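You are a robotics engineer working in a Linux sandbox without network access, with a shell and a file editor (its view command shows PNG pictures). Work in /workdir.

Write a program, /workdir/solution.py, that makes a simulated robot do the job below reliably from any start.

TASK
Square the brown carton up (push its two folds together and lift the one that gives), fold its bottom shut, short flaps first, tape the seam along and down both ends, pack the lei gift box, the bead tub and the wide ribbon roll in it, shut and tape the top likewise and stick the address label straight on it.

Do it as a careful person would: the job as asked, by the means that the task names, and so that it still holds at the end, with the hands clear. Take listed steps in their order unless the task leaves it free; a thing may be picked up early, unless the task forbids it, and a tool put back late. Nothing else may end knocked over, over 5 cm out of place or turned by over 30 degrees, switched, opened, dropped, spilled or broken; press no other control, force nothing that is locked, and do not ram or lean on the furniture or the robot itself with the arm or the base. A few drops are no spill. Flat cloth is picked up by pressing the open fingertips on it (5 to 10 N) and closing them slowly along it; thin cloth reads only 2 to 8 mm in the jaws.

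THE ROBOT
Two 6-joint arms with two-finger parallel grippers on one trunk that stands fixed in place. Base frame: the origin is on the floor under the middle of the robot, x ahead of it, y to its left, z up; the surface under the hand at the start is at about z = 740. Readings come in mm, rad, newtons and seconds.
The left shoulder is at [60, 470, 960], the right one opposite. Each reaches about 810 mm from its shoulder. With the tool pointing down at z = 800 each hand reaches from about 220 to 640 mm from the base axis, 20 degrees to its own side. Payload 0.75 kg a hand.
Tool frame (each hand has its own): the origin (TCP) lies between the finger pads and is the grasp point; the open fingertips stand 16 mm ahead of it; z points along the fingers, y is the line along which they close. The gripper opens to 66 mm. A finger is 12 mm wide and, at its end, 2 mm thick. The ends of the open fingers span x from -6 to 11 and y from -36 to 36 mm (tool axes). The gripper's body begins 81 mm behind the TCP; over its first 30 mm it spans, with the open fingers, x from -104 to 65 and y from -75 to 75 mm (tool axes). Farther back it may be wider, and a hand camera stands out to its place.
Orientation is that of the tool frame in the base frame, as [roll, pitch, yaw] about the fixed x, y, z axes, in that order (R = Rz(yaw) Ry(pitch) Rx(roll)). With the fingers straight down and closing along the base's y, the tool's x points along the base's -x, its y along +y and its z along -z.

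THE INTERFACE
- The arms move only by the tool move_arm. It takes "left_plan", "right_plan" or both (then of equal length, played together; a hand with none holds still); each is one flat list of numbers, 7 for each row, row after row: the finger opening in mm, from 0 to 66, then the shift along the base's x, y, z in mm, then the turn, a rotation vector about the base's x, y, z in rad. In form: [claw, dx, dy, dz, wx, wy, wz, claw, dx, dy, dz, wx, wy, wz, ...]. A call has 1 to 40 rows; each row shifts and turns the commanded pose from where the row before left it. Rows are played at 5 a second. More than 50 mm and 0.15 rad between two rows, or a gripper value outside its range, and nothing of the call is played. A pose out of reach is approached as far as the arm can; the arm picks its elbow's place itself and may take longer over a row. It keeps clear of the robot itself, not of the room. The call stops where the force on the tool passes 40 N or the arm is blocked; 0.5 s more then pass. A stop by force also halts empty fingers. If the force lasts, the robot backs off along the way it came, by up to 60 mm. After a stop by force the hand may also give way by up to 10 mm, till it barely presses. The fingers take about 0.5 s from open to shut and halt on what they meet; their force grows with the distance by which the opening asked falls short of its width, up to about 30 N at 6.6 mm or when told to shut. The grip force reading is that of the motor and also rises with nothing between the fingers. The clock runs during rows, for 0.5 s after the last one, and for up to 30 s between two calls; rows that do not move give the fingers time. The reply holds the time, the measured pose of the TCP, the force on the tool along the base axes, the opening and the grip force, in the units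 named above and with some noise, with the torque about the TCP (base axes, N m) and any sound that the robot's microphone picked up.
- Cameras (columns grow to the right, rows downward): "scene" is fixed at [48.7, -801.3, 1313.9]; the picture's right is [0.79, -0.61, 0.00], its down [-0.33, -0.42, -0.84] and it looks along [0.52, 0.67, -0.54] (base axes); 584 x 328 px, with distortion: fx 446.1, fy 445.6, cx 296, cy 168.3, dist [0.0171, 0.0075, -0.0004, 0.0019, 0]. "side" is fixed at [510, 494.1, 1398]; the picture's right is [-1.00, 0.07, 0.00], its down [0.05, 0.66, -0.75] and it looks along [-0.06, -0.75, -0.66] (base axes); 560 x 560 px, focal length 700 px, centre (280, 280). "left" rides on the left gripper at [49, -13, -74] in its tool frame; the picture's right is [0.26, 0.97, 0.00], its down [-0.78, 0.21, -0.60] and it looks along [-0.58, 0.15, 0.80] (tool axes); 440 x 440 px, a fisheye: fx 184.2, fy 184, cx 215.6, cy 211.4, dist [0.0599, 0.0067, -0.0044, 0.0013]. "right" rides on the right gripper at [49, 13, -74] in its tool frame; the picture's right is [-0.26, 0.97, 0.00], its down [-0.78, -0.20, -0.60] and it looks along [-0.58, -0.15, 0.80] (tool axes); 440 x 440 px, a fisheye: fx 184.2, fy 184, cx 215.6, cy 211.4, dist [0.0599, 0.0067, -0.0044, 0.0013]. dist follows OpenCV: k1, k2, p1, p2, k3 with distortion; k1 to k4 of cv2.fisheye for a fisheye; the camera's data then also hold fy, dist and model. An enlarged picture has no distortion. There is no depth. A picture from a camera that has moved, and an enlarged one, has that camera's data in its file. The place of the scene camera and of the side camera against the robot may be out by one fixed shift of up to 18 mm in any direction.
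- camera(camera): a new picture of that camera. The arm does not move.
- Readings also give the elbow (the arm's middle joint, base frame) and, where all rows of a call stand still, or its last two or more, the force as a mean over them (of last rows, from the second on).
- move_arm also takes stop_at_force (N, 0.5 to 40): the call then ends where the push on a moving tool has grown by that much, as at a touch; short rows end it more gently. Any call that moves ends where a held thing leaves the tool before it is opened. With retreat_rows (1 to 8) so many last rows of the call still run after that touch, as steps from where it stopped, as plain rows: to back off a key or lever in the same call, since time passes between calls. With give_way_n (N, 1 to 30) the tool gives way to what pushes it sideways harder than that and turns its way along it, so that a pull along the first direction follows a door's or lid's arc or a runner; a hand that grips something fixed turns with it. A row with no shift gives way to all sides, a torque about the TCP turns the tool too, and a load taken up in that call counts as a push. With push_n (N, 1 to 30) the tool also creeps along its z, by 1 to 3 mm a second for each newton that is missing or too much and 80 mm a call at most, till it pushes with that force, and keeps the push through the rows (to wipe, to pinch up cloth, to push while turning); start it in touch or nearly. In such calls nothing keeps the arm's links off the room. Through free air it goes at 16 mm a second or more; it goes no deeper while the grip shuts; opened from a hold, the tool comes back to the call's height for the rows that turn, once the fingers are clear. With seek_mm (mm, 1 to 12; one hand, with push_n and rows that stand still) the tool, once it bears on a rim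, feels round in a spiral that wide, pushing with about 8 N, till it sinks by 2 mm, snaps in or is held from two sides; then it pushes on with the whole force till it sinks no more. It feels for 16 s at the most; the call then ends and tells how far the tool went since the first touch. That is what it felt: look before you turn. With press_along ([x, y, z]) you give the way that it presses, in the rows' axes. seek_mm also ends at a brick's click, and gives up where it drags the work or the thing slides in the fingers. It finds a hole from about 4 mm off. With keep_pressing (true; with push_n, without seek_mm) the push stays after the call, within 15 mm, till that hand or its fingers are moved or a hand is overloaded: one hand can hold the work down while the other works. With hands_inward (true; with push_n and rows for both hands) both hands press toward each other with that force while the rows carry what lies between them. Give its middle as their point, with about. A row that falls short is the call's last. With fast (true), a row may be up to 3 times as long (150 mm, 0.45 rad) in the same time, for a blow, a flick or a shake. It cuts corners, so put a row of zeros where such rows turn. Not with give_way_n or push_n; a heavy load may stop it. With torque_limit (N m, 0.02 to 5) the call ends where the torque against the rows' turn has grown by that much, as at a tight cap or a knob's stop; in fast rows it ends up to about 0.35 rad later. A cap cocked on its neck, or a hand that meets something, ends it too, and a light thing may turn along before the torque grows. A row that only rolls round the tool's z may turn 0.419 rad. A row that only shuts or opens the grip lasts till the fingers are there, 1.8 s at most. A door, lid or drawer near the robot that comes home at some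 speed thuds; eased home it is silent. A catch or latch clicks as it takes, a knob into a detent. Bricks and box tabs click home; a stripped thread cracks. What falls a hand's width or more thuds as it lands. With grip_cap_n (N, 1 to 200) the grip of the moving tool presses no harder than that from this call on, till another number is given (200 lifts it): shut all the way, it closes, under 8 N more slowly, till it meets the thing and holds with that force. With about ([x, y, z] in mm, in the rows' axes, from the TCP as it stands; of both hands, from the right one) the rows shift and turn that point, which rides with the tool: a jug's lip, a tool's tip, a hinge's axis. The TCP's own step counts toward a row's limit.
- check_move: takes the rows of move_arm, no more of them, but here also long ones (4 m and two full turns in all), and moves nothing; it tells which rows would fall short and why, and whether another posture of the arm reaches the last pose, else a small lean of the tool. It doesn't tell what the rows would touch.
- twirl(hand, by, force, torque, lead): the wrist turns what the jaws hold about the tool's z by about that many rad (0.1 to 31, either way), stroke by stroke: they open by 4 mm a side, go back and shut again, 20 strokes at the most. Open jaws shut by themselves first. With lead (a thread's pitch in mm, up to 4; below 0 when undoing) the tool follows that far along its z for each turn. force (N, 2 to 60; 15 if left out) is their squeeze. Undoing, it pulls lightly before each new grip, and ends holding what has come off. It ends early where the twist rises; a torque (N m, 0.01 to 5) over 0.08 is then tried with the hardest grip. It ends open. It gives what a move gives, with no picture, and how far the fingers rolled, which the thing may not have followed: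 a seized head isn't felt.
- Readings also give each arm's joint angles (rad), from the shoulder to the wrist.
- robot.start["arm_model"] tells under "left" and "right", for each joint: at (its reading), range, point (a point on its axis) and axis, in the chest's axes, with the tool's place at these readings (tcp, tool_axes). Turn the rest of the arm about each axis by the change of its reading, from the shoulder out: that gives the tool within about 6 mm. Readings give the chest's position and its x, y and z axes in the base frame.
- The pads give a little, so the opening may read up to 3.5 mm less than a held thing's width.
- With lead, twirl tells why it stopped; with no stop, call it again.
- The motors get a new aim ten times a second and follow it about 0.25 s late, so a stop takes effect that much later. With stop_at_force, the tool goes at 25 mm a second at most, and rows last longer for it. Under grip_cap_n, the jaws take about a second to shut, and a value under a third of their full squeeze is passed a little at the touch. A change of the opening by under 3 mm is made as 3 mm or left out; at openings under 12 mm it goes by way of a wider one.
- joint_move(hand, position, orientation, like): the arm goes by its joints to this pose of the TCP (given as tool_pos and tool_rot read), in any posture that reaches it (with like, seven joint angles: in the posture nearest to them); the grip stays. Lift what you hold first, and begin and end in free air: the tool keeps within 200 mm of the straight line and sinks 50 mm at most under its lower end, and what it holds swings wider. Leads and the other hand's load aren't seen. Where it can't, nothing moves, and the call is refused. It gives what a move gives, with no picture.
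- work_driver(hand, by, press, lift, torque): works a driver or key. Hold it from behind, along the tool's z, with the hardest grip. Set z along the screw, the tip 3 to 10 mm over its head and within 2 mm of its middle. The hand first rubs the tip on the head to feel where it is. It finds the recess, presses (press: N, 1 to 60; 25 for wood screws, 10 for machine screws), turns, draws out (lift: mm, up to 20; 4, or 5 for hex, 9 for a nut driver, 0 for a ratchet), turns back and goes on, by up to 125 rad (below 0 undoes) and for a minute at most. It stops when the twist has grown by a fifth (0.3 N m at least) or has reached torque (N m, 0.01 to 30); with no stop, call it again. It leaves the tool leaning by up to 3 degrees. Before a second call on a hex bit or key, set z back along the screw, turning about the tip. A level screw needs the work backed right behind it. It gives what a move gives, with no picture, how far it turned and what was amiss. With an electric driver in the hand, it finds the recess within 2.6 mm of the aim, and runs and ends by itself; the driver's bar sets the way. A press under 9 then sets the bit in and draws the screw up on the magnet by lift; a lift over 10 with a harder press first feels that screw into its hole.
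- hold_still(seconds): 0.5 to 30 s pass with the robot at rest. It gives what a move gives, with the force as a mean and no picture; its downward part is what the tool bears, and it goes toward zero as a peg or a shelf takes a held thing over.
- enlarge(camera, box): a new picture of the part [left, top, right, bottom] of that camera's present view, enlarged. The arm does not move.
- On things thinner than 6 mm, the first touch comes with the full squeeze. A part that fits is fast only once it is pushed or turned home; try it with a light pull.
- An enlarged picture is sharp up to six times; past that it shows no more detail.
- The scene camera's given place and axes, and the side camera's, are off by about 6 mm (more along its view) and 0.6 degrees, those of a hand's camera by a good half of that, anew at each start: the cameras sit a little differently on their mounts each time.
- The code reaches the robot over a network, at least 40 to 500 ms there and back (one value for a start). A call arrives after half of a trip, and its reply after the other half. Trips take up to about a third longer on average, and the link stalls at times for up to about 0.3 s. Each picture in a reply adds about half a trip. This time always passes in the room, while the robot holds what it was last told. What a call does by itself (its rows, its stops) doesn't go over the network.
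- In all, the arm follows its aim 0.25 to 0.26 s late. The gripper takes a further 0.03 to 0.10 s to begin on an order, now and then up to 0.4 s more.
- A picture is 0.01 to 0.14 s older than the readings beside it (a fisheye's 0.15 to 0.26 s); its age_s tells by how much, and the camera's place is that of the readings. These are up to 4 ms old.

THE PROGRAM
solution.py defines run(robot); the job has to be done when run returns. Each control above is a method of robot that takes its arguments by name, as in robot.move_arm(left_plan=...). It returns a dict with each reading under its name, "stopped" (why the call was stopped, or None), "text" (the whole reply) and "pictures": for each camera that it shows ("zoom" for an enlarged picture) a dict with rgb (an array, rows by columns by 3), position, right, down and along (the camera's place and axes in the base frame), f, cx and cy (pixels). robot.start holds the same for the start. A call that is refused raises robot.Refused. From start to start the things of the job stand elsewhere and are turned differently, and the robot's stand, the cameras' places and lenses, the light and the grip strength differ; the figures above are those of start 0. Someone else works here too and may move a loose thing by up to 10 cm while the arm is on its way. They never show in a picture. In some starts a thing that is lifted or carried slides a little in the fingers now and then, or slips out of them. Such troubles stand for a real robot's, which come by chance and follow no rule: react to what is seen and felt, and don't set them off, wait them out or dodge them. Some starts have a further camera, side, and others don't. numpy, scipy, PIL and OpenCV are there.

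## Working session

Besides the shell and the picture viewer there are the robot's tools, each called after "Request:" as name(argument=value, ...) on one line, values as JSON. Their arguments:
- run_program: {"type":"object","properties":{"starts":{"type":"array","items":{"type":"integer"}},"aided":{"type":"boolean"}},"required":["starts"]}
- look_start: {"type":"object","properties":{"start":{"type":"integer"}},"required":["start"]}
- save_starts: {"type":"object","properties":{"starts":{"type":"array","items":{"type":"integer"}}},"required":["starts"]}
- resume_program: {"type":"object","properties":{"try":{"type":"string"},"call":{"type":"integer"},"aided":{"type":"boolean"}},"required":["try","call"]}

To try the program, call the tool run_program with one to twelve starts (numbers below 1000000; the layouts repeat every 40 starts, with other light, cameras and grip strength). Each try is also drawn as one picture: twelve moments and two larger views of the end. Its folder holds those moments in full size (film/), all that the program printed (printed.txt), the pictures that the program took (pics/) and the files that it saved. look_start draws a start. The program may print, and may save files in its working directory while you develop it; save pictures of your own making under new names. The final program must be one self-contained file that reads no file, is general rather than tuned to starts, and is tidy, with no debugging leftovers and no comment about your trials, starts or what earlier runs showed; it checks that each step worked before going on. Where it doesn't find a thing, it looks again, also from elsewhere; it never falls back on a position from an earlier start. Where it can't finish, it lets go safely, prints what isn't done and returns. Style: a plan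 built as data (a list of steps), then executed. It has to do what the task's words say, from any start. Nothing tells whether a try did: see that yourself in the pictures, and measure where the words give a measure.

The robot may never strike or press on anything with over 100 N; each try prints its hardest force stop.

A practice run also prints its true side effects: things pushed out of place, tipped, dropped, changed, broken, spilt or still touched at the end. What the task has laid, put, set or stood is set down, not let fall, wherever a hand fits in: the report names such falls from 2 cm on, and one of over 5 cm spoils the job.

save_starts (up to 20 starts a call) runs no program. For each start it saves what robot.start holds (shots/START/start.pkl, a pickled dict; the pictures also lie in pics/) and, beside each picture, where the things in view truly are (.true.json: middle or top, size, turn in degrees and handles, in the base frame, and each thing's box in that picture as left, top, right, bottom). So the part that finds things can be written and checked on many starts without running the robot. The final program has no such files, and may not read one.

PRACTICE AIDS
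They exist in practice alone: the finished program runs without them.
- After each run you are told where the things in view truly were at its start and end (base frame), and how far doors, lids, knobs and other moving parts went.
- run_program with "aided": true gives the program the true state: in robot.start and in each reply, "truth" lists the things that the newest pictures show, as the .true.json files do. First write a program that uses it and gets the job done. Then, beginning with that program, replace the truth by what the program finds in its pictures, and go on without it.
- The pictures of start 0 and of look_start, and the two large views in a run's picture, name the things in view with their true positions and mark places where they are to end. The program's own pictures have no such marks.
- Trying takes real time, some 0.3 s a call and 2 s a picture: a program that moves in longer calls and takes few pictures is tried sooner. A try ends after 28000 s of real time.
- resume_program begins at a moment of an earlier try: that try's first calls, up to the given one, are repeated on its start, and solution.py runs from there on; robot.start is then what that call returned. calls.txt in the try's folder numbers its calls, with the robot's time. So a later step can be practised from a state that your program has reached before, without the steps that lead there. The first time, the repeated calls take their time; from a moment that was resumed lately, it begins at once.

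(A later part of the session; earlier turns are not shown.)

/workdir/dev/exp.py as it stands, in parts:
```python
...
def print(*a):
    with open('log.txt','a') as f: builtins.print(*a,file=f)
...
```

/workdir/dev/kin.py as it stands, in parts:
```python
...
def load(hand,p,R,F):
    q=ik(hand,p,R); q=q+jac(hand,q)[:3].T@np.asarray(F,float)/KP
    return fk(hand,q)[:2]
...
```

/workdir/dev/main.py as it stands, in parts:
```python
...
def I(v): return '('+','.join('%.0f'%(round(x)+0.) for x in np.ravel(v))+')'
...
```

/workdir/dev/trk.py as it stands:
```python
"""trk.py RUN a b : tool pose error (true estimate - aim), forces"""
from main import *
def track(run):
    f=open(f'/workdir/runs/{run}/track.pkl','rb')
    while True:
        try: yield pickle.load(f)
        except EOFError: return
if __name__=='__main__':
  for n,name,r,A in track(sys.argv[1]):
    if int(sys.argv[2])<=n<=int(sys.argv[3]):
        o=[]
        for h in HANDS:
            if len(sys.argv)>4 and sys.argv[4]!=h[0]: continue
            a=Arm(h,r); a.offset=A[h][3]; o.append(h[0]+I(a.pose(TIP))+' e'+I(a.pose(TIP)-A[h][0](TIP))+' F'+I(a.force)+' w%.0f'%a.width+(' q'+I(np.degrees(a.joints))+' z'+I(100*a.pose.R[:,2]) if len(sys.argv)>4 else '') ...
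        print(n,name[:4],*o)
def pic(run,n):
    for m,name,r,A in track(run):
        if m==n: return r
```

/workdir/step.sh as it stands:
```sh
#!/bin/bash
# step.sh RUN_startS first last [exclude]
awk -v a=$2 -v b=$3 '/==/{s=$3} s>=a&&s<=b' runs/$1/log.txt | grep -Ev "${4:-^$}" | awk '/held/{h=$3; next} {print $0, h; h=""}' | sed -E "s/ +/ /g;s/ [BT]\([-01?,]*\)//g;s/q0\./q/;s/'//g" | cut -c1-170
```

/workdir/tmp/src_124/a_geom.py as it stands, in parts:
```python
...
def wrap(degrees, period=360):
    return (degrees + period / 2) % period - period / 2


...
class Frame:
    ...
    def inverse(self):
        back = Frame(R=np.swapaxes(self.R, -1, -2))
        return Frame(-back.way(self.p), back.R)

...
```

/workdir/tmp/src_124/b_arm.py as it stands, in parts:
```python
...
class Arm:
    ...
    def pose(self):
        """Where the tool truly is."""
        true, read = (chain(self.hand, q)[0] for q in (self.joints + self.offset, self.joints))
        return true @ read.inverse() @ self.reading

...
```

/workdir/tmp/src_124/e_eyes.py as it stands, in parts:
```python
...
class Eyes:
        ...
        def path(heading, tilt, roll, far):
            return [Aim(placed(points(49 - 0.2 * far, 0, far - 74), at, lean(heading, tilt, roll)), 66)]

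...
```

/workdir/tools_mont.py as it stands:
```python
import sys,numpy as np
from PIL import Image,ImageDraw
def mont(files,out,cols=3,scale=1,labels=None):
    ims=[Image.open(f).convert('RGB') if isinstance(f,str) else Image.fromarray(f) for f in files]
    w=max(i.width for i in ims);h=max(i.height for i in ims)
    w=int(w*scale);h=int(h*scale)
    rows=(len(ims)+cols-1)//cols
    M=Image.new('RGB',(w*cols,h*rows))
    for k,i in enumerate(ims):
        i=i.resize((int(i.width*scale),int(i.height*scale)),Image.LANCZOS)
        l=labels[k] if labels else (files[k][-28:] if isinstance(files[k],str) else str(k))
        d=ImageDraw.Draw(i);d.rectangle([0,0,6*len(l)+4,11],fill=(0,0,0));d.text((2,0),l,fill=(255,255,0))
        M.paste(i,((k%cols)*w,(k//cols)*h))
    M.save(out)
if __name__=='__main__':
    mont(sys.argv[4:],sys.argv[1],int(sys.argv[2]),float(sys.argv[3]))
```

```bash
cd /workdir && ./step.sh 124_start70 8 14 "roll\|held" | head -120
```

```text
525 == 8 turn the carton over t1171 18:12 
525 spot bring (380,-150,-70,1) s0.5 4s 
530 appr (392,-152,-44) a89 (90,90,90,90) q97 err(8,1,0,0) a(87) B(90,92,90,94) 
538 plac (380,-153,-70) a89 (90,90,90,90) q96 err(9,0,0,0) a(87) B(90,92,90,94) T(?,0,2,0) 
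538 spot bring (380,-153,-70,0) s0.1 0s 
538 spot carry (380,-200,-70) s2.3 3s 
548 appr (379,-153,-69) a89 (90,90,90,90) q97 err(8,0,0,1) a(87) B(90,92,90,94) 
551 see err(-63,22,108,1) a(87) B(90,92,90,94) 
559 plac (383,-204,-69) a90 (90,90,90,90) q97 err(12,-4,0,2) a(87) B(90,91,90,93) 
559 spot bring (383,-204,-69,0) s2.3 1s 
559 spot carry (380,-200,-70) s2.3 1s 
559 tight carry_plan right (20,-10,90,9) 1 (89,77,3,1) 
568 appr (379,-200,-71) a90 (90,90,90,90) q97 err(8,0,0,0) a(87) B(90,91,90,93) 
571 see err(-64,-30,-68,4) a(87) B(90,91,90,92) 
579 plac (384,-200,-71) a90 (-1,-1,1,-2) q97 err(11,0,0,1) a(87) B(?,91,90,92) 
579 == 9 bend the long flaps out of the way t1300 18:14 
579 spot bring (390,-240,-44,1) s1.7 6s 
583 appr (385,-198,-70) a90 (-1,-1,1,-2) q97 err(11,3,0,2) a(87) B(?,91,90,92) 
592 plac (390,-242,-43) a90 (-3,0,5,-2) q97 err(11,0,0,2) a(87) B(90,?,90,92) 
592 spot bring (390,-242,-43,0) s1.9 0s 
592 tight bending_plan left (58,70,40,0) 1 (16,10,0,5) 
598 appr (392,-241,-44) a90 (-3,0,5,-2) q96 err(14,-1,0,1) a(87) B(?,90,90,92) 
604 see err(14,-1,0,1) a(87) B(90,?,90,91) T(-22,0,-90,0) 
609 plac (389,-241,-43) a90 (-9,0,-50,-2) q97 err(12,0,0,1) a(87) B(90,?,90,91) T(-8,0,-51,0) 
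609 plac (389,-241,-43) a90 (-10,0,-49,-2) q97 err(12,0,0,1) a(87) B(90,?,90,91) T(-8,0,-51,0) 
609 == 10 pack the lei gift box t1369 18:16 
609 spot bring (400,-260,-56,1) s1.2 4s 
614 appr (385,-243,-41) a90 (-9,0,-50,-2) q96 err(6,-1,0,3) a(87) B(?,90,90,91) T(-8,0,-51,0) 
622 plac (403,-259,-56) a90 (-12,-1,-49,-3) q97 err(13,0,0,1) a(87) B(90,?,90,91) T(-9,0,-51,0) 
622 spot bring (403,-259,-56,0) s1.2 0s 
622 tight transfer_plan right (15,8,12,0) 1 (68,17,15,0) 
622 tight transfer_plan right (15,8,4,0) 1 (63,16,14,-7) 
622 tight transfer_plan right (150,12,20,0) 1 (70,12,15,2) 
626 gift box (441,72) (-165) q86 err(6,4,0,1,0) 
636 see err(13,0,0,1) a(87) B(90,?,90,91) T(-9,0,-51,0) 
637 tight transfer_plan right (150,12,20,0) 1 (70,12,15,2) 
641 gift box (378,-60) (-30) q81 err(5,2,0,1,0) 
653 see err(41,-31,0,-19) a(87) B(90,90,90,90) T(-9,0,-48,?) 
654 == 11 pack the ribbon roll t1466 18:18 
658 plac (393,-247,-35) a90 (-11,-3,-47,-2) q95 err(11,1,0,2) a(87) B(90,?,90,90) T(-9,0,-48,0) 
658 spot bring (393,-247,-35,0) s1.3 0s 
662 ribbon roll (386,136) (0) q85 err(6,3,0,0,0) 
673 see err(11,1,0,2) a(87) B(90,?,90,90) T(-9,0,-48,0) 
678 ribbon roll (392,-48) (-60) q00 err(40,-9,0,0,0) 
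688 ribbon roll (358,-39) (0) q79 err(6,0,4,0,0) 
703 see err(13,5,0,0) a(87) B(90,90,90,90) T(?,0,-50,0) 
704 == 12 pack the bead tub t1567 18:21 
708 plac (393,-251,-34) a90 (-10,-1,-48,-1) q91 err(12,1,0,1) a(87) B(?,90,90,90) T(-9,0,-50,0) 
708 <gen (372,-235,-109) a90 (-11,-3,-47,-2) q78 err(20,-71,0,-74) a(87) B(?,90,90,90) T(-9,0,-50,0) 
708 <gen (395,-252,-34) a90 (-11,-3,-47,-2) q91 err(13,1,0,1) a(87) B(?,90,90,90) T(-9,0,-50,0) 
708 <gen (395,-252,-33) a90 (-11,-3,-47,-2) q91 err(13,1,0,2) a(87) B(?,90,90,90) T(-9,0,-50,0) 
708 plac (395,-252,-34) a90 (-11,-1,-49,-2) q92 err(13,1,0,1) a(87) B(?,90,90,90) T(-9,0,-50,0) 
708 spot bring (395,-252,-34,0) s0.9 0s 
712 bead tub (468,154) (0) q90 err(8,4,0,0,0) 
722 see err(13,1,0,1) a(87) B(90,?,90,90) T(-9,0,-50,0) 
727 bead tub (357,-37) (-60) q90 err(6,1,0,0,0) 
739 see err(13,1,0,1) a(87) B(90,90,90,90) T(-9,0,?,0) 
740 == 13 fold the tops short flaps t1642 18:22 
744 plac (394,-251,-34) a90 (-11,-3,-50,-1) q94 err(13,1,0,1) a(87) B(90,?,90,90) T(-9,0,-50,0) 
744 spot bring (380,-150,-65,1) s0.9 2s 
749 appr (390,-250,-34) a90 (-11,-3,-50,-1) q86 err(9,3,0,1) a(87) B(?,90,90,90) T(-9,0,-50,0) 
758 plac (380,-148,-65) a90 (-13,0,-50,-4) q94 err(11,0,0,1) a(87) B(?,90,90,90) T(-9,0,-50,0) 
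758 spot bring (380,-148,-65,0) s0.9 0s 
758 near to left [fold_short_flaps, approach] {carton: (15, 16)} 
768 appr (378,-148,-68) a90 (-13,0,-50,-4) q97 err(11,-5,0,-2) a(87) B(90,90,?,90) T(-9,0,-50,0) 
769 lag 7.1 6.1 
771 see err(8,3,0,2) a(87) B(90,90,?,90) T(-9,85,-50,94) 
779 plac (383,-149,-65) a90 (-11,47,-48,47) q97 err(10,1,0,2) a(87) B(?,90,90,90) T(-9,47,-50,53) 
779 plac (383,-149,-65) a90 (-11,47,-49,39) q97 err(10,1,0,2) a(87) B(?,90,90,90) T(-9,47,-50,53) 
779 spot bring (383,-149,-65,0) s0.9 0s 
785 appr (382,-151,-64) a90 (-11,47,-48,47) q97 err(9,1,0,3) a(87) B(90,90,?,90) T(-9,47,-50,53) 
786 lag 6.7 2.8 
788 see err(11,0,0,2) a(87) B(90,90,90,90) T(?,135,-50,121) 
793 plac (381,-148,-65) a90 (-11,92,-49,92) q96 err(10,1,0,2) a(88) B(?,90,90,90) T(-9,80,-50,72) 
793 plac (381,-148,-65) a90 (-11,58,-49,47) q96 err(10,0,0,2) a(88) B(?,90,90,90) T(-9,80,-50,72) 
793 == 14 fold the tops far long flap t1757 18:25 
793 spot bring (390,-160,-47,1) s3.5 40s 
797 appr (380,-148,-66) a90 (-11,92,-49,92) q88 err(9,1,0,1) a(88) B(?,90,90,90) T(-9,80,-50,72) 
805 plac (391,-161,-47) a90 (-10,92,-49,92) q96 err(11,1,0,1) a(88) B(90,?,90,90) T(-9,80,-50,72) 
805 spot bring (391,-161,-47,0) s3.4 2s 
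811 appr (386,-163,-47) a90 (-10,92,-49,92) q96 err(6,-1,0,1) a(88) B(90,?,90,90) T(-9,80,-50,72) 
816 see err(12,8,-1,-15) a(91) B(90,90,90,90) T(-9,83,16,75) 
824 plac (393,-175,-34) a90 (-9,92,1,92) q95 err(6,4,0,0) a(91) B(90,?,90,90) T(-9,80,1,72) 
824 plac (393,-175,-33) a90 (-10,92,0,93) q95 err(6,4,0,1) a(91) B(90,?,90,90) T(-9,80,1,72) 
824 TROUBLE a flap has not stayed folded [fold_far_flap:594, check_flaps:154] 
834 plac (394,-176,-34) a90 (-9,92,0,93) q95 err(7,3,0,0) a(91) B(90,?,90,90) T(-9,80,1,72) 
834 spot bring (390,-160,-47,1) s3.4 34s 
839 appr (393,-175,-33) a90 (-9,92,0,93) q88 err(6,4,0,1) a(91) B(?,90,90,90) T(-9,80,1,72) 
847 plac (390,-159,-46) a90 (-10,91,3,94) q96 err(6,6,0,1) a(91) B(90,?,90,90) T(-9,80,1,72) 
847 spot bring (390,-159,-46,0) s3.3 2s 
851 appr (389,-160,-46) a90 (-10,91,3,94) q97 err(6,5,0,1) a(91) B(90,?,90,90) T(-9,80,1,72) 
854 STOP stopped in row 17 (left hand): the arm was blocked; the commanded pose is now the measured one 
855 TROUBLE a move ended early: stopped in row 17 (left hand): the arm was blocked; the commanded pose is now the measured one [fold_far_flap:592, bend:575, move:212, pla
865 plac (402,-181,-26) a90 (-8,90,1,96) q94 err(6,3,0,0) a(91) B(90,?,90,90) T(-9,80,1,72) 
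865 spot bring (390,-150,-47,1) s3.6 41s 
870 appr (400,-182,-26) a90 (-8,90,1,96) q87 err(5,2,0,0) a(91) B(?,90,90,90) T(-9,80,1,72) 
878 plac (391,-148,-46) a90 (-8,90,2,96) q96 err(5,6,0,2) a(91) B(90,?,90,90) T(-7,80,1,72) 
878 spot bring (391,-148,-46,0) s3.6 2s 
884 appr (391,-148,-46) a90 (-8,90,2,96) q97 err(5,6,0,2) a(91) B(90,?,90,90) T(-7,80,1,72) 
888 see err(9,10,-1,-16) a(91) B(90,90,90,90) T(-7,83,15,74) 
893 plac (401,-161,-30) a90 (-6,89,2,96) q95 err(6,4,0,0) a(91) B(90,?,90,90) T(-7,80,1,72) 
893 plac (401,-161,-30) a90 (-7,90,1,95) q95 err(6,4,0,0) a(91) B(90,?,90,90) T(-7,80,1,72) 
893 TROUBLE a flap has not stayed folded [fold_far_flap:594, check_flaps:154] 
903 plac (401,-161,-30) a90 (-7,89,1,95) q95 err(5,4,0,0) a(91) B(90,?,90,90) T(-7,80,1,72) 
903 spot bring (390,-150,-47,1) s3.7 17s 
908 appr (401,-161,-30) a90 (-7,89,1,95) q88 err(5,4,0,0) a(91) B(?,90,90,90) T(-7,80,1,72) 
917 plac (389,-149,-46) a90 (-8,89,1,96) q96 err(4,5,0,2) a(91) B(90,?,90,90) T(-7,80,1,72) 
917 spot bring (389,-149,-46,0) s3.9 3s 
923 appr (389,-150,-47) a90 (-8,89,1,96) q97 err(5,5,0,1) a(91) B(90,?,90,90) T(-7,80,1,72) 
927 see err(8,12,-1,-15) a(91) B(90,90,90,90) T(-7,83,15,74) 
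932 plac (399,-165,-31) a90 (-7,89,2,96) q95 err(5,5,0,1) a(91) B(90,?,90,90) T(-7,80,1,72) 
932 plac (399,-166,-31) a90 (-7,89,1,96) q95 err(5,4,0,1) a(91) B(90,?,90,90) T(-7,80,1,72) 
932 TROUBLE a flap has not stayed folded [fold_far_flap:594, check_flaps:154] 
942 plac (399,-166,-31) a90 (-6,88,2,95) q96 err(5,4,0,1) a(91) B(90,?,90,90) T(-7,80,1,72) 
942 spot bring (390,-160,-47,1) s3.7 25s 
948 appr (399,-167,-31) a90 (-6,88,2,95) q88 err(6,3,0,1) a(91) B(?,90,90,90) T(-7,80,1,72) 
956 plac (390,-158,-46) a90 (-9,89,1,95) q96 err(6,4,0,1) a(91) B(?,90,90,90) T(-7,80,1,72) 
956 spot bring (390,-158,-46,0) s3.6 2s 
961 appr (390,-159,-46) a90 (-9,89,1,95) q97 err(6,4,0,1) a(91) B(90,?,90,90) T(-7,80,1,72) 
964 STOP stopped in row 17 (left hand): the arm was blocked; the commanded pose is now the measured one 
```

```bash
cd /workdir && ls runs/124_start70/p0[67]*; python3 tools_mont.py tmp/m.png 3 0.9 runs/124_start70/p0653.png runs/124_start70/p0703.png runs/124_start70/p0739.png; python3 dev/trk.py 124_start70 642 655 r; cat > tmp/t37.py <<'E'
import sys,glob; sys.path.insert(0,'/workdir/dev')
from trk import *
d='/workdir/runs/'+sys.argv[1]
for n in sys.argv[2:]:
    F=pickle.load(open(f'{d}/f{int(n):04d}.pkl','rb')); T=F['T']; c=F['carton']
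    for k in ('lei gift box','bead tub','wide ribbon roll'):
        if k in T: print(n,k,I(c.pose.inverse()(T[k]['centre'])),T[k]['tilt'],I(wrap(T[k]['yaw']-c.pose.yaw,180)))
E
python3 tmp/t37.py 124_start70 658 708 744 793; ./step.sh 124_start70 0 1 | head -20
```

```text
runs/124_start70/p0604.png
runs/124_start70/p0636.png
runs/124_start70/p0653.png
runs/124_start70/p0673.png
runs/124_start70/p0703.png
runs/124_start70/p0722.png
runs/124_start70/p0739.png
runs/124_start70/p0771.png
runs/124_start70/p0788.png
642 move r(359,-48,786) e(-1,2,-3) F(0,0,1) w66 q(49,45,72,16,68,-108) z(-18,11,-98)
643 move r(357,-50,785) e(-2,0,-4) F(3,2,-2) w66 q(49,45,72,15,68,-108) z(-19,10,-98)
644 move r(359,-49,791) e(0,0,1) F(2,3,-2) w66 q(49,44,72,15,68,-108) z(-18,10,-98)
645 move r(359,-50,762) e(0,-1,3) F(-1,0,1) w66 q(48,47,73,15,65,-109) z(-18,10,-98)
646 move r(359,-50,761) e(0,0,2) F(0,-1,3) w51 q(48,47,73,15,65,-109) z(-18,10,-98)
647 move r(359,-50,822) e(0,-1,3) F(1,0,-4) w51 q(49,42,71,14,72,-106) z(-18,9,-98)
648 move r(422,-245,963) e(0,1,-2) F(4,1,0) w51 q(30,6,99,3,65,-5) z(17,12,-98)
649 move r(421,-246,964) e(0,1,-1) F(4,2,0) w51 q(30,6,100,3,65,-5) z(17,12,-98)
650 move r(422,-246,794) e(1,1,2) F(1,1,2) w51 q(30,22,113,4,35,-6) z(17,12,-98)
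651 move r(422,-247,791) e(1,0,-1) F(1,1,3) w51 q(30,22,114,3,34,-6) z(18,12,-98)
652 move r(423,-246,769) e(2,1,3) F(-2,-1,10) w51 q(30,26,114,3,31,-6) z(18,12,-98)
654 move r(420,-249,961) e(-2,-2,-3) F(1,0,-2) w66 q(30,6,100,3,65,-5) z(17,11,-98)
655 move r(282,-332,998) e(1,2,0) F(2,1,1) w66 q(31,-39,138,2,53,-2) z(43,26,-87)
658 lei gift box (-4,-5,-27) 3 (90)
658 bead tub (-306,278,-25) 0 (68)
658 wide ribbon roll (-337,203,-28) 0 (58)
708 lei gift box (12,-11,-27) 3 (70)
708 bead tub (-171,364,-25) 0 (47)
708 wide ribbon roll (-62,-5,-19) 90 (70)
744 lei gift box (8,-8,-27) 3 (69)
744 bead tub (-7,-34,14) 3 (56)
744 wide ribbon roll (-65,-1,-19) 90 (69)
793 lei gift box (14,-11,-27) 3 (69)
793 bead tub (0,-37,14) 3 (55)
793 wide ribbon roll (-59,-2,-19) 90 (69)
0 == 0 find the things t0 17:42 
1 astray left (1,-1,3) True 
2 astray right (1,-1,1) True 
98 carton (455,-264) (-106) q97 None 
98 gun (524,-552) (-9) q92 err(14,1,0,1,0) 
98 label (619,133) (24) q76 err(8,4,0,1,0) 
98 gift box (440,69) (-166) q77 err(5,1,0,0,0) 
98 bead tub (463,152) (0) q67 err(3,2,0,0,0) 
98 ribbon roll (386,136) (0) q66 err(6,3,0,0,0) 
98 == 1 make room beside the carton t207 17:46 
102 gun (526,-550) (-9) q89 err(16,3,0,1,0) 
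105 width 21.7 
110 gun (522,-678) (1) q90 err(16,4,0,1,0) 
```

View /workdir/tmp/m.png

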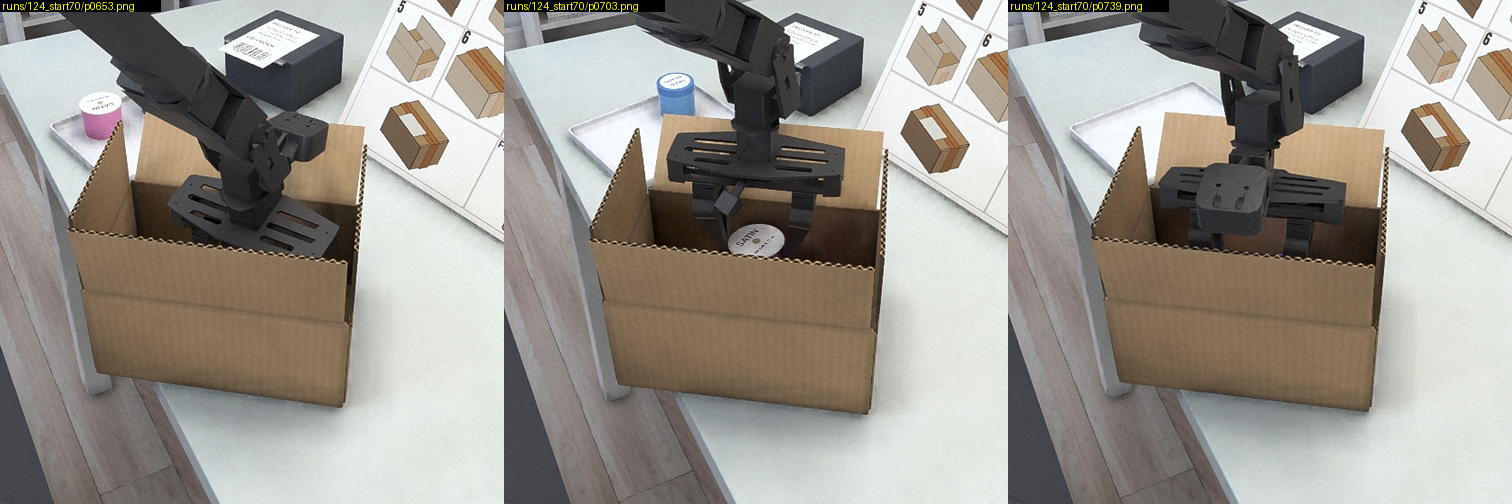

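```bash
cd /workdir && cat > tmp/t38.py <<'E'
import sys,glob; sys.path.insert(0,'/workdir/dev')
from trk import *
d='/workdir/runs/'+sys.argv[1]
for f in sorted(glob.glob(d+'/f0*.pkl')):
    n=int(f[-8:-4])
    if int(sys.argv[2])<=n<=int(sys.argv[3]):
        F=pickle.load(open(f,'rb')); T=F['T']
        print(n,*[k[:9]+I([*T[k]['centre'],T[k]['yaw']]) for k in ('brown carton','lei gift box','bead tub','wide ribbon roll') if k in T])
E
python3 tmp/t38.py 124_start70 620 690; python3 dev/trk.py 124_start70 634 642; cat runs/124_start70/printed.txt | head; grep -h "not where" runs/1[12]*/log.txt | wc -l;  grep  "not where" runs/1[12]*/log.txt | cut -c1-170
```

```text
622 brown car(454,-216,792,-57) lei gift (435,68,763,-166) bead tub(460,150,767,-168) wide ribb(380,133,764,-178)
626 brown car(454,-216,792,-57) lei gift (435,68,763,-166) bead tub(460,150,767,-168) wide ribb(380,133,764,-178)
641 brown car(454,-216,792,-57) lei gift (373,-62,759,149) bead tub(460,150,767,-168) wide ribb(380,133,764,-178)
658 brown car(426,-185,792,-37) lei gift (397,-259,765,34) bead tub(460,150,767,-168) wide ribb(380,133,764,-178)
662 brown car(426,-185,792,-37) lei gift (397,-259,765,34) bead tub(460,150,767,-168) wide ribb(380,133,764,-178)
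678 brown car(426,-185,792,-37) lei gift (397,-259,765,34) bead tub(460,150,767,-168) wide ribb(352,-39,760,122)
688 brown car(426,-185,792,-37) lei gift (397,-259,765,34) bead tub(460,150,767,-168) wide ribb(352,-39,760,122)
634 move l(385,-63,787) e(1,0,0) F(1,-1,2) w51 r(368,-470,984) e(0,0,0) F(-1,0,0) w66
635 move l(385,-62,761) e(1,0,1) F(1,0,1) w51 r(368,-470,984) e(0,0,0) F(0,0,0) w66
637 move l(384,-62,818) e(0,0,-2) F(-1,-1,-1) w66 r(368,-471,984) e(0,0,0) F(0,-1,0) w66
638 move l(368,330,984) e(0,-1,0) F(4,-2,0) w66 r(368,-471,984) e(0,0,0) F(-1,-1,-1) w66
639 move l(367,330,984) e(-1,0,0) F(2,-1,0) w66 r(359,-48,816) e(-2,1,-3) F(-3,-4,1) w66
640 hold l(367,330,984) e(-1,0,0) F(3,-1,0) w66 r(359,-48,816) e(-2,1,-3) F(-3,-3,1) w66
642 move l(367,330,984) e(-1,0,0) F(3,-2,1) w66 r(359,-48,786) e(-1,2,-3) F(0,0,1) w66
16
runs/115_start11/log.txt:268 TROUBLE the carton is not where it was ['tape:804', 'ready:254', 'bring:247', 'slide:222', 'approach:135'] 
runs/117_start0/log.txt:370 TROUBLE the gun was not where it had been ['tape:834', 'take_gun:744', 'grip_gun:698', 'confirm:263'] 
runs/119_start1/log.txt:339 TROUBLE the carton is not where it was ['tape:800', 'approach:140'] 
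runs/119_start1/log.txt:370 TROUBLE the carton is not where it was ['tape:800', 'approach:140'] 
runs/119_start3/log.txt:350 TROUBLE the carton is not where it was ['tape:800', 'approach:140'] 
runs/119_start3/log.txt:370 TROUBLE the carton is not where it was ['tape:796', 'ready:267', 'bring:260', 'slide:235', 'approach:140'] 
runs/119_start5/log.txt:565 TROUBLE the ribbon roll was not where it had been ['pack:640', 'transfer:592', 'confirm:263'] 
runs/119_start5/log.txt:584 TROUBLE the ribbon roll was not where it had been ['pack:640', 'transfer:592', 'confirm:263'] 
runs/119_start6/log.txt:397 TROUBLE the carton is not where it was ['tape:800', 'approach:140'] 
runs/122_start14/log.txt:800 TROUBLE the gun was not where it had been ['tape:895', 'take_gun:794', 'grip_gun:739', 'confirm:308'] 
runs/122_start18/log.txt:592 TROUBLE the ribbon roll was not where it had been ['pack:722', 'transfer:669', 'confirm:308'] 
runs/122_start26/log.txt:525 TROUBLE the gift box was not where it had been ['pack:722', 'transfer:669', 'confirm:308'] 
runs/123_start27/log.txt:521 TROUBLE the gift box was not where it had been ['pack:722', 'transfer:669', 'confirm:311'] 
runs/123_start32/log.txt:522 TROUBLE the gift box was not where it had been ['pack:722', 'transfer:669', 'confirm:311'] 
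runs/123_start33/log.txt:653 TROUBLE the gift box was not where it had been ['pack:722', 'transfer:669', 'confirm:311'] 
runs/124_start60/log.txt:629 TROUBLE the carton is not where it was ['spread_flaps:586', 'ready:330', 'bring:323', 'slide:294', 'approach:149'] 
```

```bash
cd /workdir && python3 tmp/t12.py 122 123 124 | cut -c1-110 | head -100; diff tmp/src_123/f_job.py src/f_job.py | head -90
```

```text
3 20 546 F20 n15 6/3 5/-2 8/-4 22/-6 37/-5
3 20 428 F20 n19 0/-3 5/-4 -2/-4 -1/1 0/-3 1/-1 2/-1 5/-3 9/-3
3 20 1279 F20 n6 9/-2 17/7
3 20 313 F20 n17 1/-4 6/-1 -2/2 -2/2 -3/-1 1/-3 1/-2 2/-1 7/-5
3 20 843 F20 n20 2/-4 2/0 1/1 0/0 0/-3 -1/1 0/0 4/-3 5/0
3 20 753 F20 n15 9/0 16/-4 22/-2 31/-6 56/-17
3 20 637 F20 n18 0/-2 5/-2 -2/-2 -2/2 -1/-2 1/-2 0/1 -3/4 -1/1
3 20 1335 F20 n19 0/-4 5/-2 -2/-1 -1/0 -3/2 0/-1 1/0 0/-1 0/1
2 22 318 F21 n18 -3/-1 4/-3 -6/3 5/-5 21/-7 33/-5 39/-5 82/-29
4 36 307 F21 n21 -3/6 0/6 -4/4 -1/8 -4/9 -3/11 -3/6 1/2 2/2
4 36 719 F21 n21 0/3 5/3 1/4 1/7 2/3 3/4 4/4 20/3 38/-30
2 22 427 F21 n20 -2/0 -1/2 -1/-3 0/1 1/-2 2/0 6/-3 60/-5 85/-25
2 22 543 F21 n21 -2/-6 10/-6 1/-5 7/1 7/1 11/-1 10/3 57/-2 67/-14
2 22 806 F21 n22 -5/-3 7/-7 1/-6 3/1 2/0 3/-3 5/-1 47/-6 89/-24
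2 22 1324 F21 n23 0/-3 0/4 -8/2 -6/-4 -2/-5 2/-1 2/-1 27/-6 42/-4
2 22 660 F21 n7 -1/0 37/-7
2 22 923 F21 n18 -1/0 3/1 -4/-2 -4/1 -4/-1 -2/-1 -2/1 -1/-4 -1/0
2 22 717 F21 n14 -4/-2 15/-5 14/-6 27/-5 32/-5 65/-34
2 28 308 F22 n18 0/0 0/2 0/-2 -2/1 -1/0 -1/-1 -2/0 -4/1 -5/2
2 19 313 F22 n20 -1/-1 -3/0 -2/-2 -2/0 -1/-4 1/1 0/1 38/-2 38/-1
2 28 749 F22 n20 1/-2 4/-1 -3/2 -3/0 -1/-4 -3/1 -1/-3 0/-2 2/-3
3 30 315 F23 n21 9/2 10/-1 9/-4 11/1 10/1 16/-3 21/-5 54/-5 62/-9
2 19 714 F23 n10 0/-2 19/-1 21/-4
3 30 943 F23 n20 -6/-1 -3/-3 -11/0 -9/-2 -6/-5 -2/0 -1/-2 -4/0 -5/1
3 30 434 F23 n12 3/-3 27/-4 39/-6
4 48 826 F26 n17 -1/5 1/6 -2/7 -3/12 -1/6 2/3 0/7 0/6 0/7
4 48 367 F26 n8 -1/3 35/-28
4 48 428 F26 n18 0/4 1/7 -5/7 -1/11 -1/5 0/8 0/6 4/2 3/3
2 26 740 F26 n18 2/-5 9/-5 -2/0 -2/0 -1/-2 -1/1 0/-1 2/-3 6/-4
3 31 323 F27 n19 -8/-6 -5/-1 -7/-4 -7/-1 -5/-1 -3/-2 -1/-1 -2/0 2/-2
3 31 780 F27 n20 7/-1 6/3 3/-3 1/0 0/-1 0/1 0/1 2/-4 -1/3
2 26 300 F27 n20 0/-2 2/-3 -3/1 -1/0 -2/1 -3/2 -3/1 2/-4 0/2
4 56 292 F27 n8 0/7 53/-43
4 56 354 F27 n18 -1/4 1/7 -2/8 -1/7 -2/7 0/5 0/8 3/5 2/3
4 56 769 F27 n22 2/0 1/5 2/4 4/3 3/3 2/5 5/8 35/1 60/-55
4 38 371 F28 n17 -1/9 0/7 -2/9 -2/11 0/9 1/5 2/5 6/3 5/4
4 38 757 F29 n21 -7/4 -4/9 -7/4 -4/8 -6/12 -3/8 -2/7 -3/7 0/7
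3 34 410 F29 n18 -1/-1 1/-1 -1/-3 2/2 1/1 4/-1 5/-2 5/0 9/-3
2 24 736 F29 n19 -1/-3 4/0 -3/-1 -2/-1 -2/3 0/-2 0/0 0/-3 2/0
3 34 294 F30 n17 -1/-1 0/-4 -1/-5 -1/1 -1/-1 1/1 1/1 4/-3 8/-2
4 62 746 F30 n18 2/3 1/5 5/4 2/7 2/4 0/9 -1/4 -1/6 1/6
3 34 802 F30 n19 0/-1 12/0 -3/-2 -2/2 -3/0 1/-2 2/-3 5/-7 5/-2
2 24 312 F30 n17 0/0 -1/-1 2/-3 -2/4 -1/-2 -1/0 1/-2 2/-5 3/2
4 62 339 F30 n20 2/3 3/4 2/4 1/6 0/6 1/7 2/6 -1/9 1/7
3 35 907 F30 n22 2/-3 14/1 8/1 13/-1 12/2 13/-1 18/-2 38/-3 64/-2
4 70 363 F30 n6 -3/7 40/-31
3 10 791 F31 n20 1/-1 11/-3 0/-1 0/-1 1/-1 1/0 3/-2 4/-3 5/-2
4 70 312 F31 n5 3/6
4 70 418 F31 n22 -4/7 1/5 -6/9 -3/10 -4/10 -4/10 -3/7 9/5 69/-64
3 33 317 F31 n19 5/-4 5/-2 2/-4 12/-4 15/-5 27/-5 26/-1 72/-10 89/-20
3 35 359 F31 n19 6/-3 6/1 -3/5 0/-1 2/-5 3/2 5/-2 12/-7 14/-2
3 35 785 F31 n22 6/-6 21/-2 3/1 6/1 6/-1 4/0 6/-2 10/-7 74/-8
2 21 310 F31 n17 2/-2 0/-1 -2/1 -3/3 1/-6 1/2 1/-1 0/0 1/-1
3 10 382 F31 n18 0/-4 -1/3 -5/2 -1/-2 -1/-2 -1/0 1/0 7/3 8/1
3 33 848 F32 n22 0/-4 14/-1 0/-1 2/0 3/-2 3/-1 2/-1 6/-6 26/-6
2 21 681 F32 n18 2/-2 5/-5 0/0 0/2 3/-4 3/-2 0/2 0/0 2/0
3 32 737 F32 n21 -1/-1 12/-7 5/1 5/1 5/-2 2/3 3/0 3/-1 38/-3
3 32 313 F32 n17 1/-1 4/-1 7/-2 7/-3 6/1 3/1 4/-1 9/-5 12/-4
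4 59 315 F32 n22 5/7 6/0 7/2 18/-10 27/-20
4 60 326 F32 n17 -1/7 -1/5 -1/4 -1/10 -1/8 1/7 -1/7 1/3 3/4
3 15 726 F32 n15 7/-6 11/-3 6/-3 19/-6 25/-5 63/-29
4 52 817 F32 n44 -17/5 -13/20 -16/7 -9/15 -8/13 -5/8 -5/7 -13/5 -13/17
2 29 697 F32 n19 -1/-2 4/-2 -4/4 -4/0 0/4 5/1 4/-1 -1/5 -1/1
3 25 690 F32 n18 0/-5 -4/0 -9/5 -9/0 -2/-7 -2/1 -1/1 2/-4 4/-3
2 29 311 F32 n18 4/-3 4/-1 -1/4 3/-3 4/-1 2/2 2/1 3/-4 3/1
3 33 429 F32 n17 1/-6 5/-1 -2/3 0/0 1/-2 -2/3 3/-2 8/-6 8/1
3 8 320 F32 n17 -1/-2 0/0 -2/-1 0/0 0/-2 -2/2 -3/1 0/-4 3/-4
2 23 725 F32 n17 -1/-3 0/1 1/-4 -1/3 -1/2 2/0 -1/4 0/1 -1/2
4 53 529 F32 n18 2/3 3/3 6/2 4/3 4/3 3/3 1/7 6/1 5/3
4 53 1203 F32 n21 4/2 3/6 3/5 6/1 6/3 3/6 3/8 4/7 14/3
2 14 370 F32 n18 -2/-1 -2/-1 -3/-1 0/-2 0/0 3/-1 1/2 0/0 2/0
2 23 337 F32 n17 0/-2 0/0 -1/-4 -1/1 -4/0 1/-3 -2/2 1/-5 -1/3
3 27 313 F32 n18 1/0 4/-1 1/1 2/1 2/-2 2/-1 4/-2 8/-6 8/1
3 15 817 F32 n20 2/-6 9/-2 -1/0 -1/-1 -1/-2 1/1 1/1 -2/3 -2/0
3 25 313 F32 n17 -1/-6 -3/2 -3/-1 -5/0 -4/-1 -2/-1 0/-2 2/-3 2/0
4 37 783 F32 n19 1/4 6/0 -1/3 -1/9 -1/9 1/7 -1/7 1/6 4/1
4 53 378 F32 n18 2/4 -1/8 9/1 3/4 1/5 1/5 1/5 6/2 5/1
4 53 770 F32 n17 0/5 3/3 1/10 -2/8 -2/10 -2/10 1/4 4/3 5/4
2 14 880 F33 n18 -1/-3 3/-1 -2/-2 -1/3 -1/0 -1/1 0/-2 1/-4 2/-2
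4 59 813 F33 n19 4/4 3/4 2/7 1/7 0/8 1/6 0/5 0/5 2/3
2 18 817 F33 n19 2/-2 4/-1 -2/2 0/2 0/0 2/0 0/0 12/-5 15/-4
3 15 308 F33 n19 0/-2 4/-3 0/0 -1/0 -2/2 3/-2 3/-4 10/3 9/0
3 27 721 F33 n17 3/-1 5/-2 1/2 4/-2 3/1 3/-2 2/-3 1/1 -1/1
4 52 365 F33 n17 -3/8 1/7 -1/2 -1/9 -1/8 -2/10 -1/7 -1/5 -2/8
2 17 350 F33 n17 2/-4 3/-1 3/-3 1/0 1/-1 1/-3 1/-1 3/-2 3/0
2 18 338 F33 n17 -1/-1 -1/0 -1/0 -2/0 0/-3 1/-1 0/-1 7/-8 5/1
4 37 363 F33 n18 -1/7 1/6 -3/5 -2/10 -2/10 -1/8 2/5 1/6 5/2
2 17 733 F33 n17 -1/-2 1/0 -2/-1 -2/0 -3/2 0/0 1/-2 -1/2 0/1
3 8 468 F33 n18 -1/-1 -1/2 -2/0 -2/2 -1/-2 0/0 -1/-1 1/-2 5/-4
4 53 645 F33 n21 1/6 1/6 9/6 5/2 4/4 1/7 2/6 5/2 31/-22
4 59 427 F33 n17 4/5 6/-1 1/8 1/5 1/8 1/5 1/6 5/3 5/2
2 16 293 F33 n17 0/-1 0/1 2/-2 0/1 0/0 0/1 2/-3 2/-2 2/1
{'name': 'red tape gun', 'centre': [561.0, -333.0, 914.0], 'size': [307.0, 125.0, 58.0], 'yaw': 139.0, 'tilt':
43a44
> TRACK = vec(0, 7, 0)   # the gun hangs so far short of where its colour shows it
207a209
>         self.park(OTHER[hand])
223,224c225
<             hand = HANDS[int(name == "gun" or pose.p[1] < 0)]
<             if name in self.room.things and upright(pose) or upright(pose := self.eyes.seek(name, hand)):
---
>             if name in self.room.things and upright(pose) or upright(pose := self.eyes.seek(name)):
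226c227
<             self.tip_over(name, hand)
---
>             self.tip_over(name, HANDS[int(name == "gun" or pose.p[1] < 0)])
713c714
<                 self.eyes.seek(name, HANDS[int(self.eyes.poses[name].p[1] < 0)])
---
>                 self.eyes.seek(name)
820c821
<     def stroke(self, carton, legs):
---
>     def stroke(self, carton, legs, before=TAPE_ON):
823,831c824,832
<         The hand keeps its attitude if the gun swivels, since that only brings the roller to lie flat.
<         On the ends it leans aside a little, so that the push holds the handle against the hand."""
<         box, upright = carton.pose, np.array([[0, 1, 0], [0, 0, -1], [-1, 0, 0]]) @ self.gun_hanging.R.T
<         _, aside, down = upright @ (self.gun_hanging(ROLLER) - PADS)
<         aims, less, skew, self.slant_lost = [], np.arange(0, 25, 2), np.degrees((aside - 3) / down).clip(0, 5), 0
<         for x, z, slant, push in legs:
<             at = (x, 0, z) + self.felt + self.lead
<             R = rot_y(np.sign(slant) * less - slant) @ rot_x(skew * min(abs(slant) / 55, 1)) @ upright
<             poses, i = box @ placed(self.gun_in_hand(ROLLER), at, R), 0
---
>         The hand keeps its attitude if the gun swivels aside. Once the roller grips the card,
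>         the hand also returns to its own line, which swivels the gun back."""
>         hanging, roller, box = self.gun_hanging, self.gun_in_hand(ROLLER), carton.pose
>         upright = np.array([[0, -1, 0], [0, 0, 1], [-1, 0, 0]]) @ rot_y(np.degrees(np.arctan2(hanging.R[2, 0], hanging.R[0, 0])))
>         swivel = upright[1] * (upright[1] @ (roller - hanging(ROLLER)))
>         aims, less, self.slant_lost = [], np.arange(0, 25, 2), 0
>         for (x, z, slant, push), (*_, earlier) in zip(legs, [before] + legs):
>             at, rolling = (x, 0, z) + self.felt + self.lead, length(vec(push, earlier)).min() > 4
>             poses, i = box @ placed(roller - rolling * swivel, at, rot_y(np.sign(slant) * less - slant) @ upright), 0
842c843,844
<         self.gun_hanging, self.felt, self.lead = GUN_HELD, np.zeros(3), np.zeros(3)
---
>         self.gun_hanging, self.felt, self.lead = GUN_HELD, TRACK, np.zeros(3)
>         self.rolled = TAPE_ON
864c866
<                 aims = self.stroke(self.carton, legs)
---
>                 aims = self.stroke(self.carton, legs, self.rolled)
919c921,922
<         """How the left hand takes the label by the end that stands out, and how it swings it down about its other end."""
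---
>         """How the left hand draws the label off by the end that stands out, and takes it aside to uncover the feeder;
>         and how it swings it down about its other end."""
924,926c927,929
<             aims = [pinch(self.eyes.poses["label"] @ Frame((x, 0, z)), grip, way)
<                     for x, z, grip in ((-48, 40, 66), (-43, 8, 26), (4 * min(self.room.failures, 2), 0, 26))]
<             return aims + [moved(aims[-1], (-110, 0, z), 0) for z in (50, 100)]
---
>             stages = (-48, 40, 66), (-43, 8, 26), (4 * min(self.room.failures, 2), 0, 26), (-15, 2, 0), (-110, 50, 0)
>             *aims, off = (pinch(self.eyes.poses["label"] @ Frame((x, 0, z)), grip, way) for x, z, grip in stages)
>             return aims + [off, moved(off, off.pose.way(-55, 0, 0) + 60 * UP)]
955c958
<         if self.eyes.feeder_light() > 0.85 * light:
---
>         if self.eyes.feeder_light() > 0.8 * light:
```

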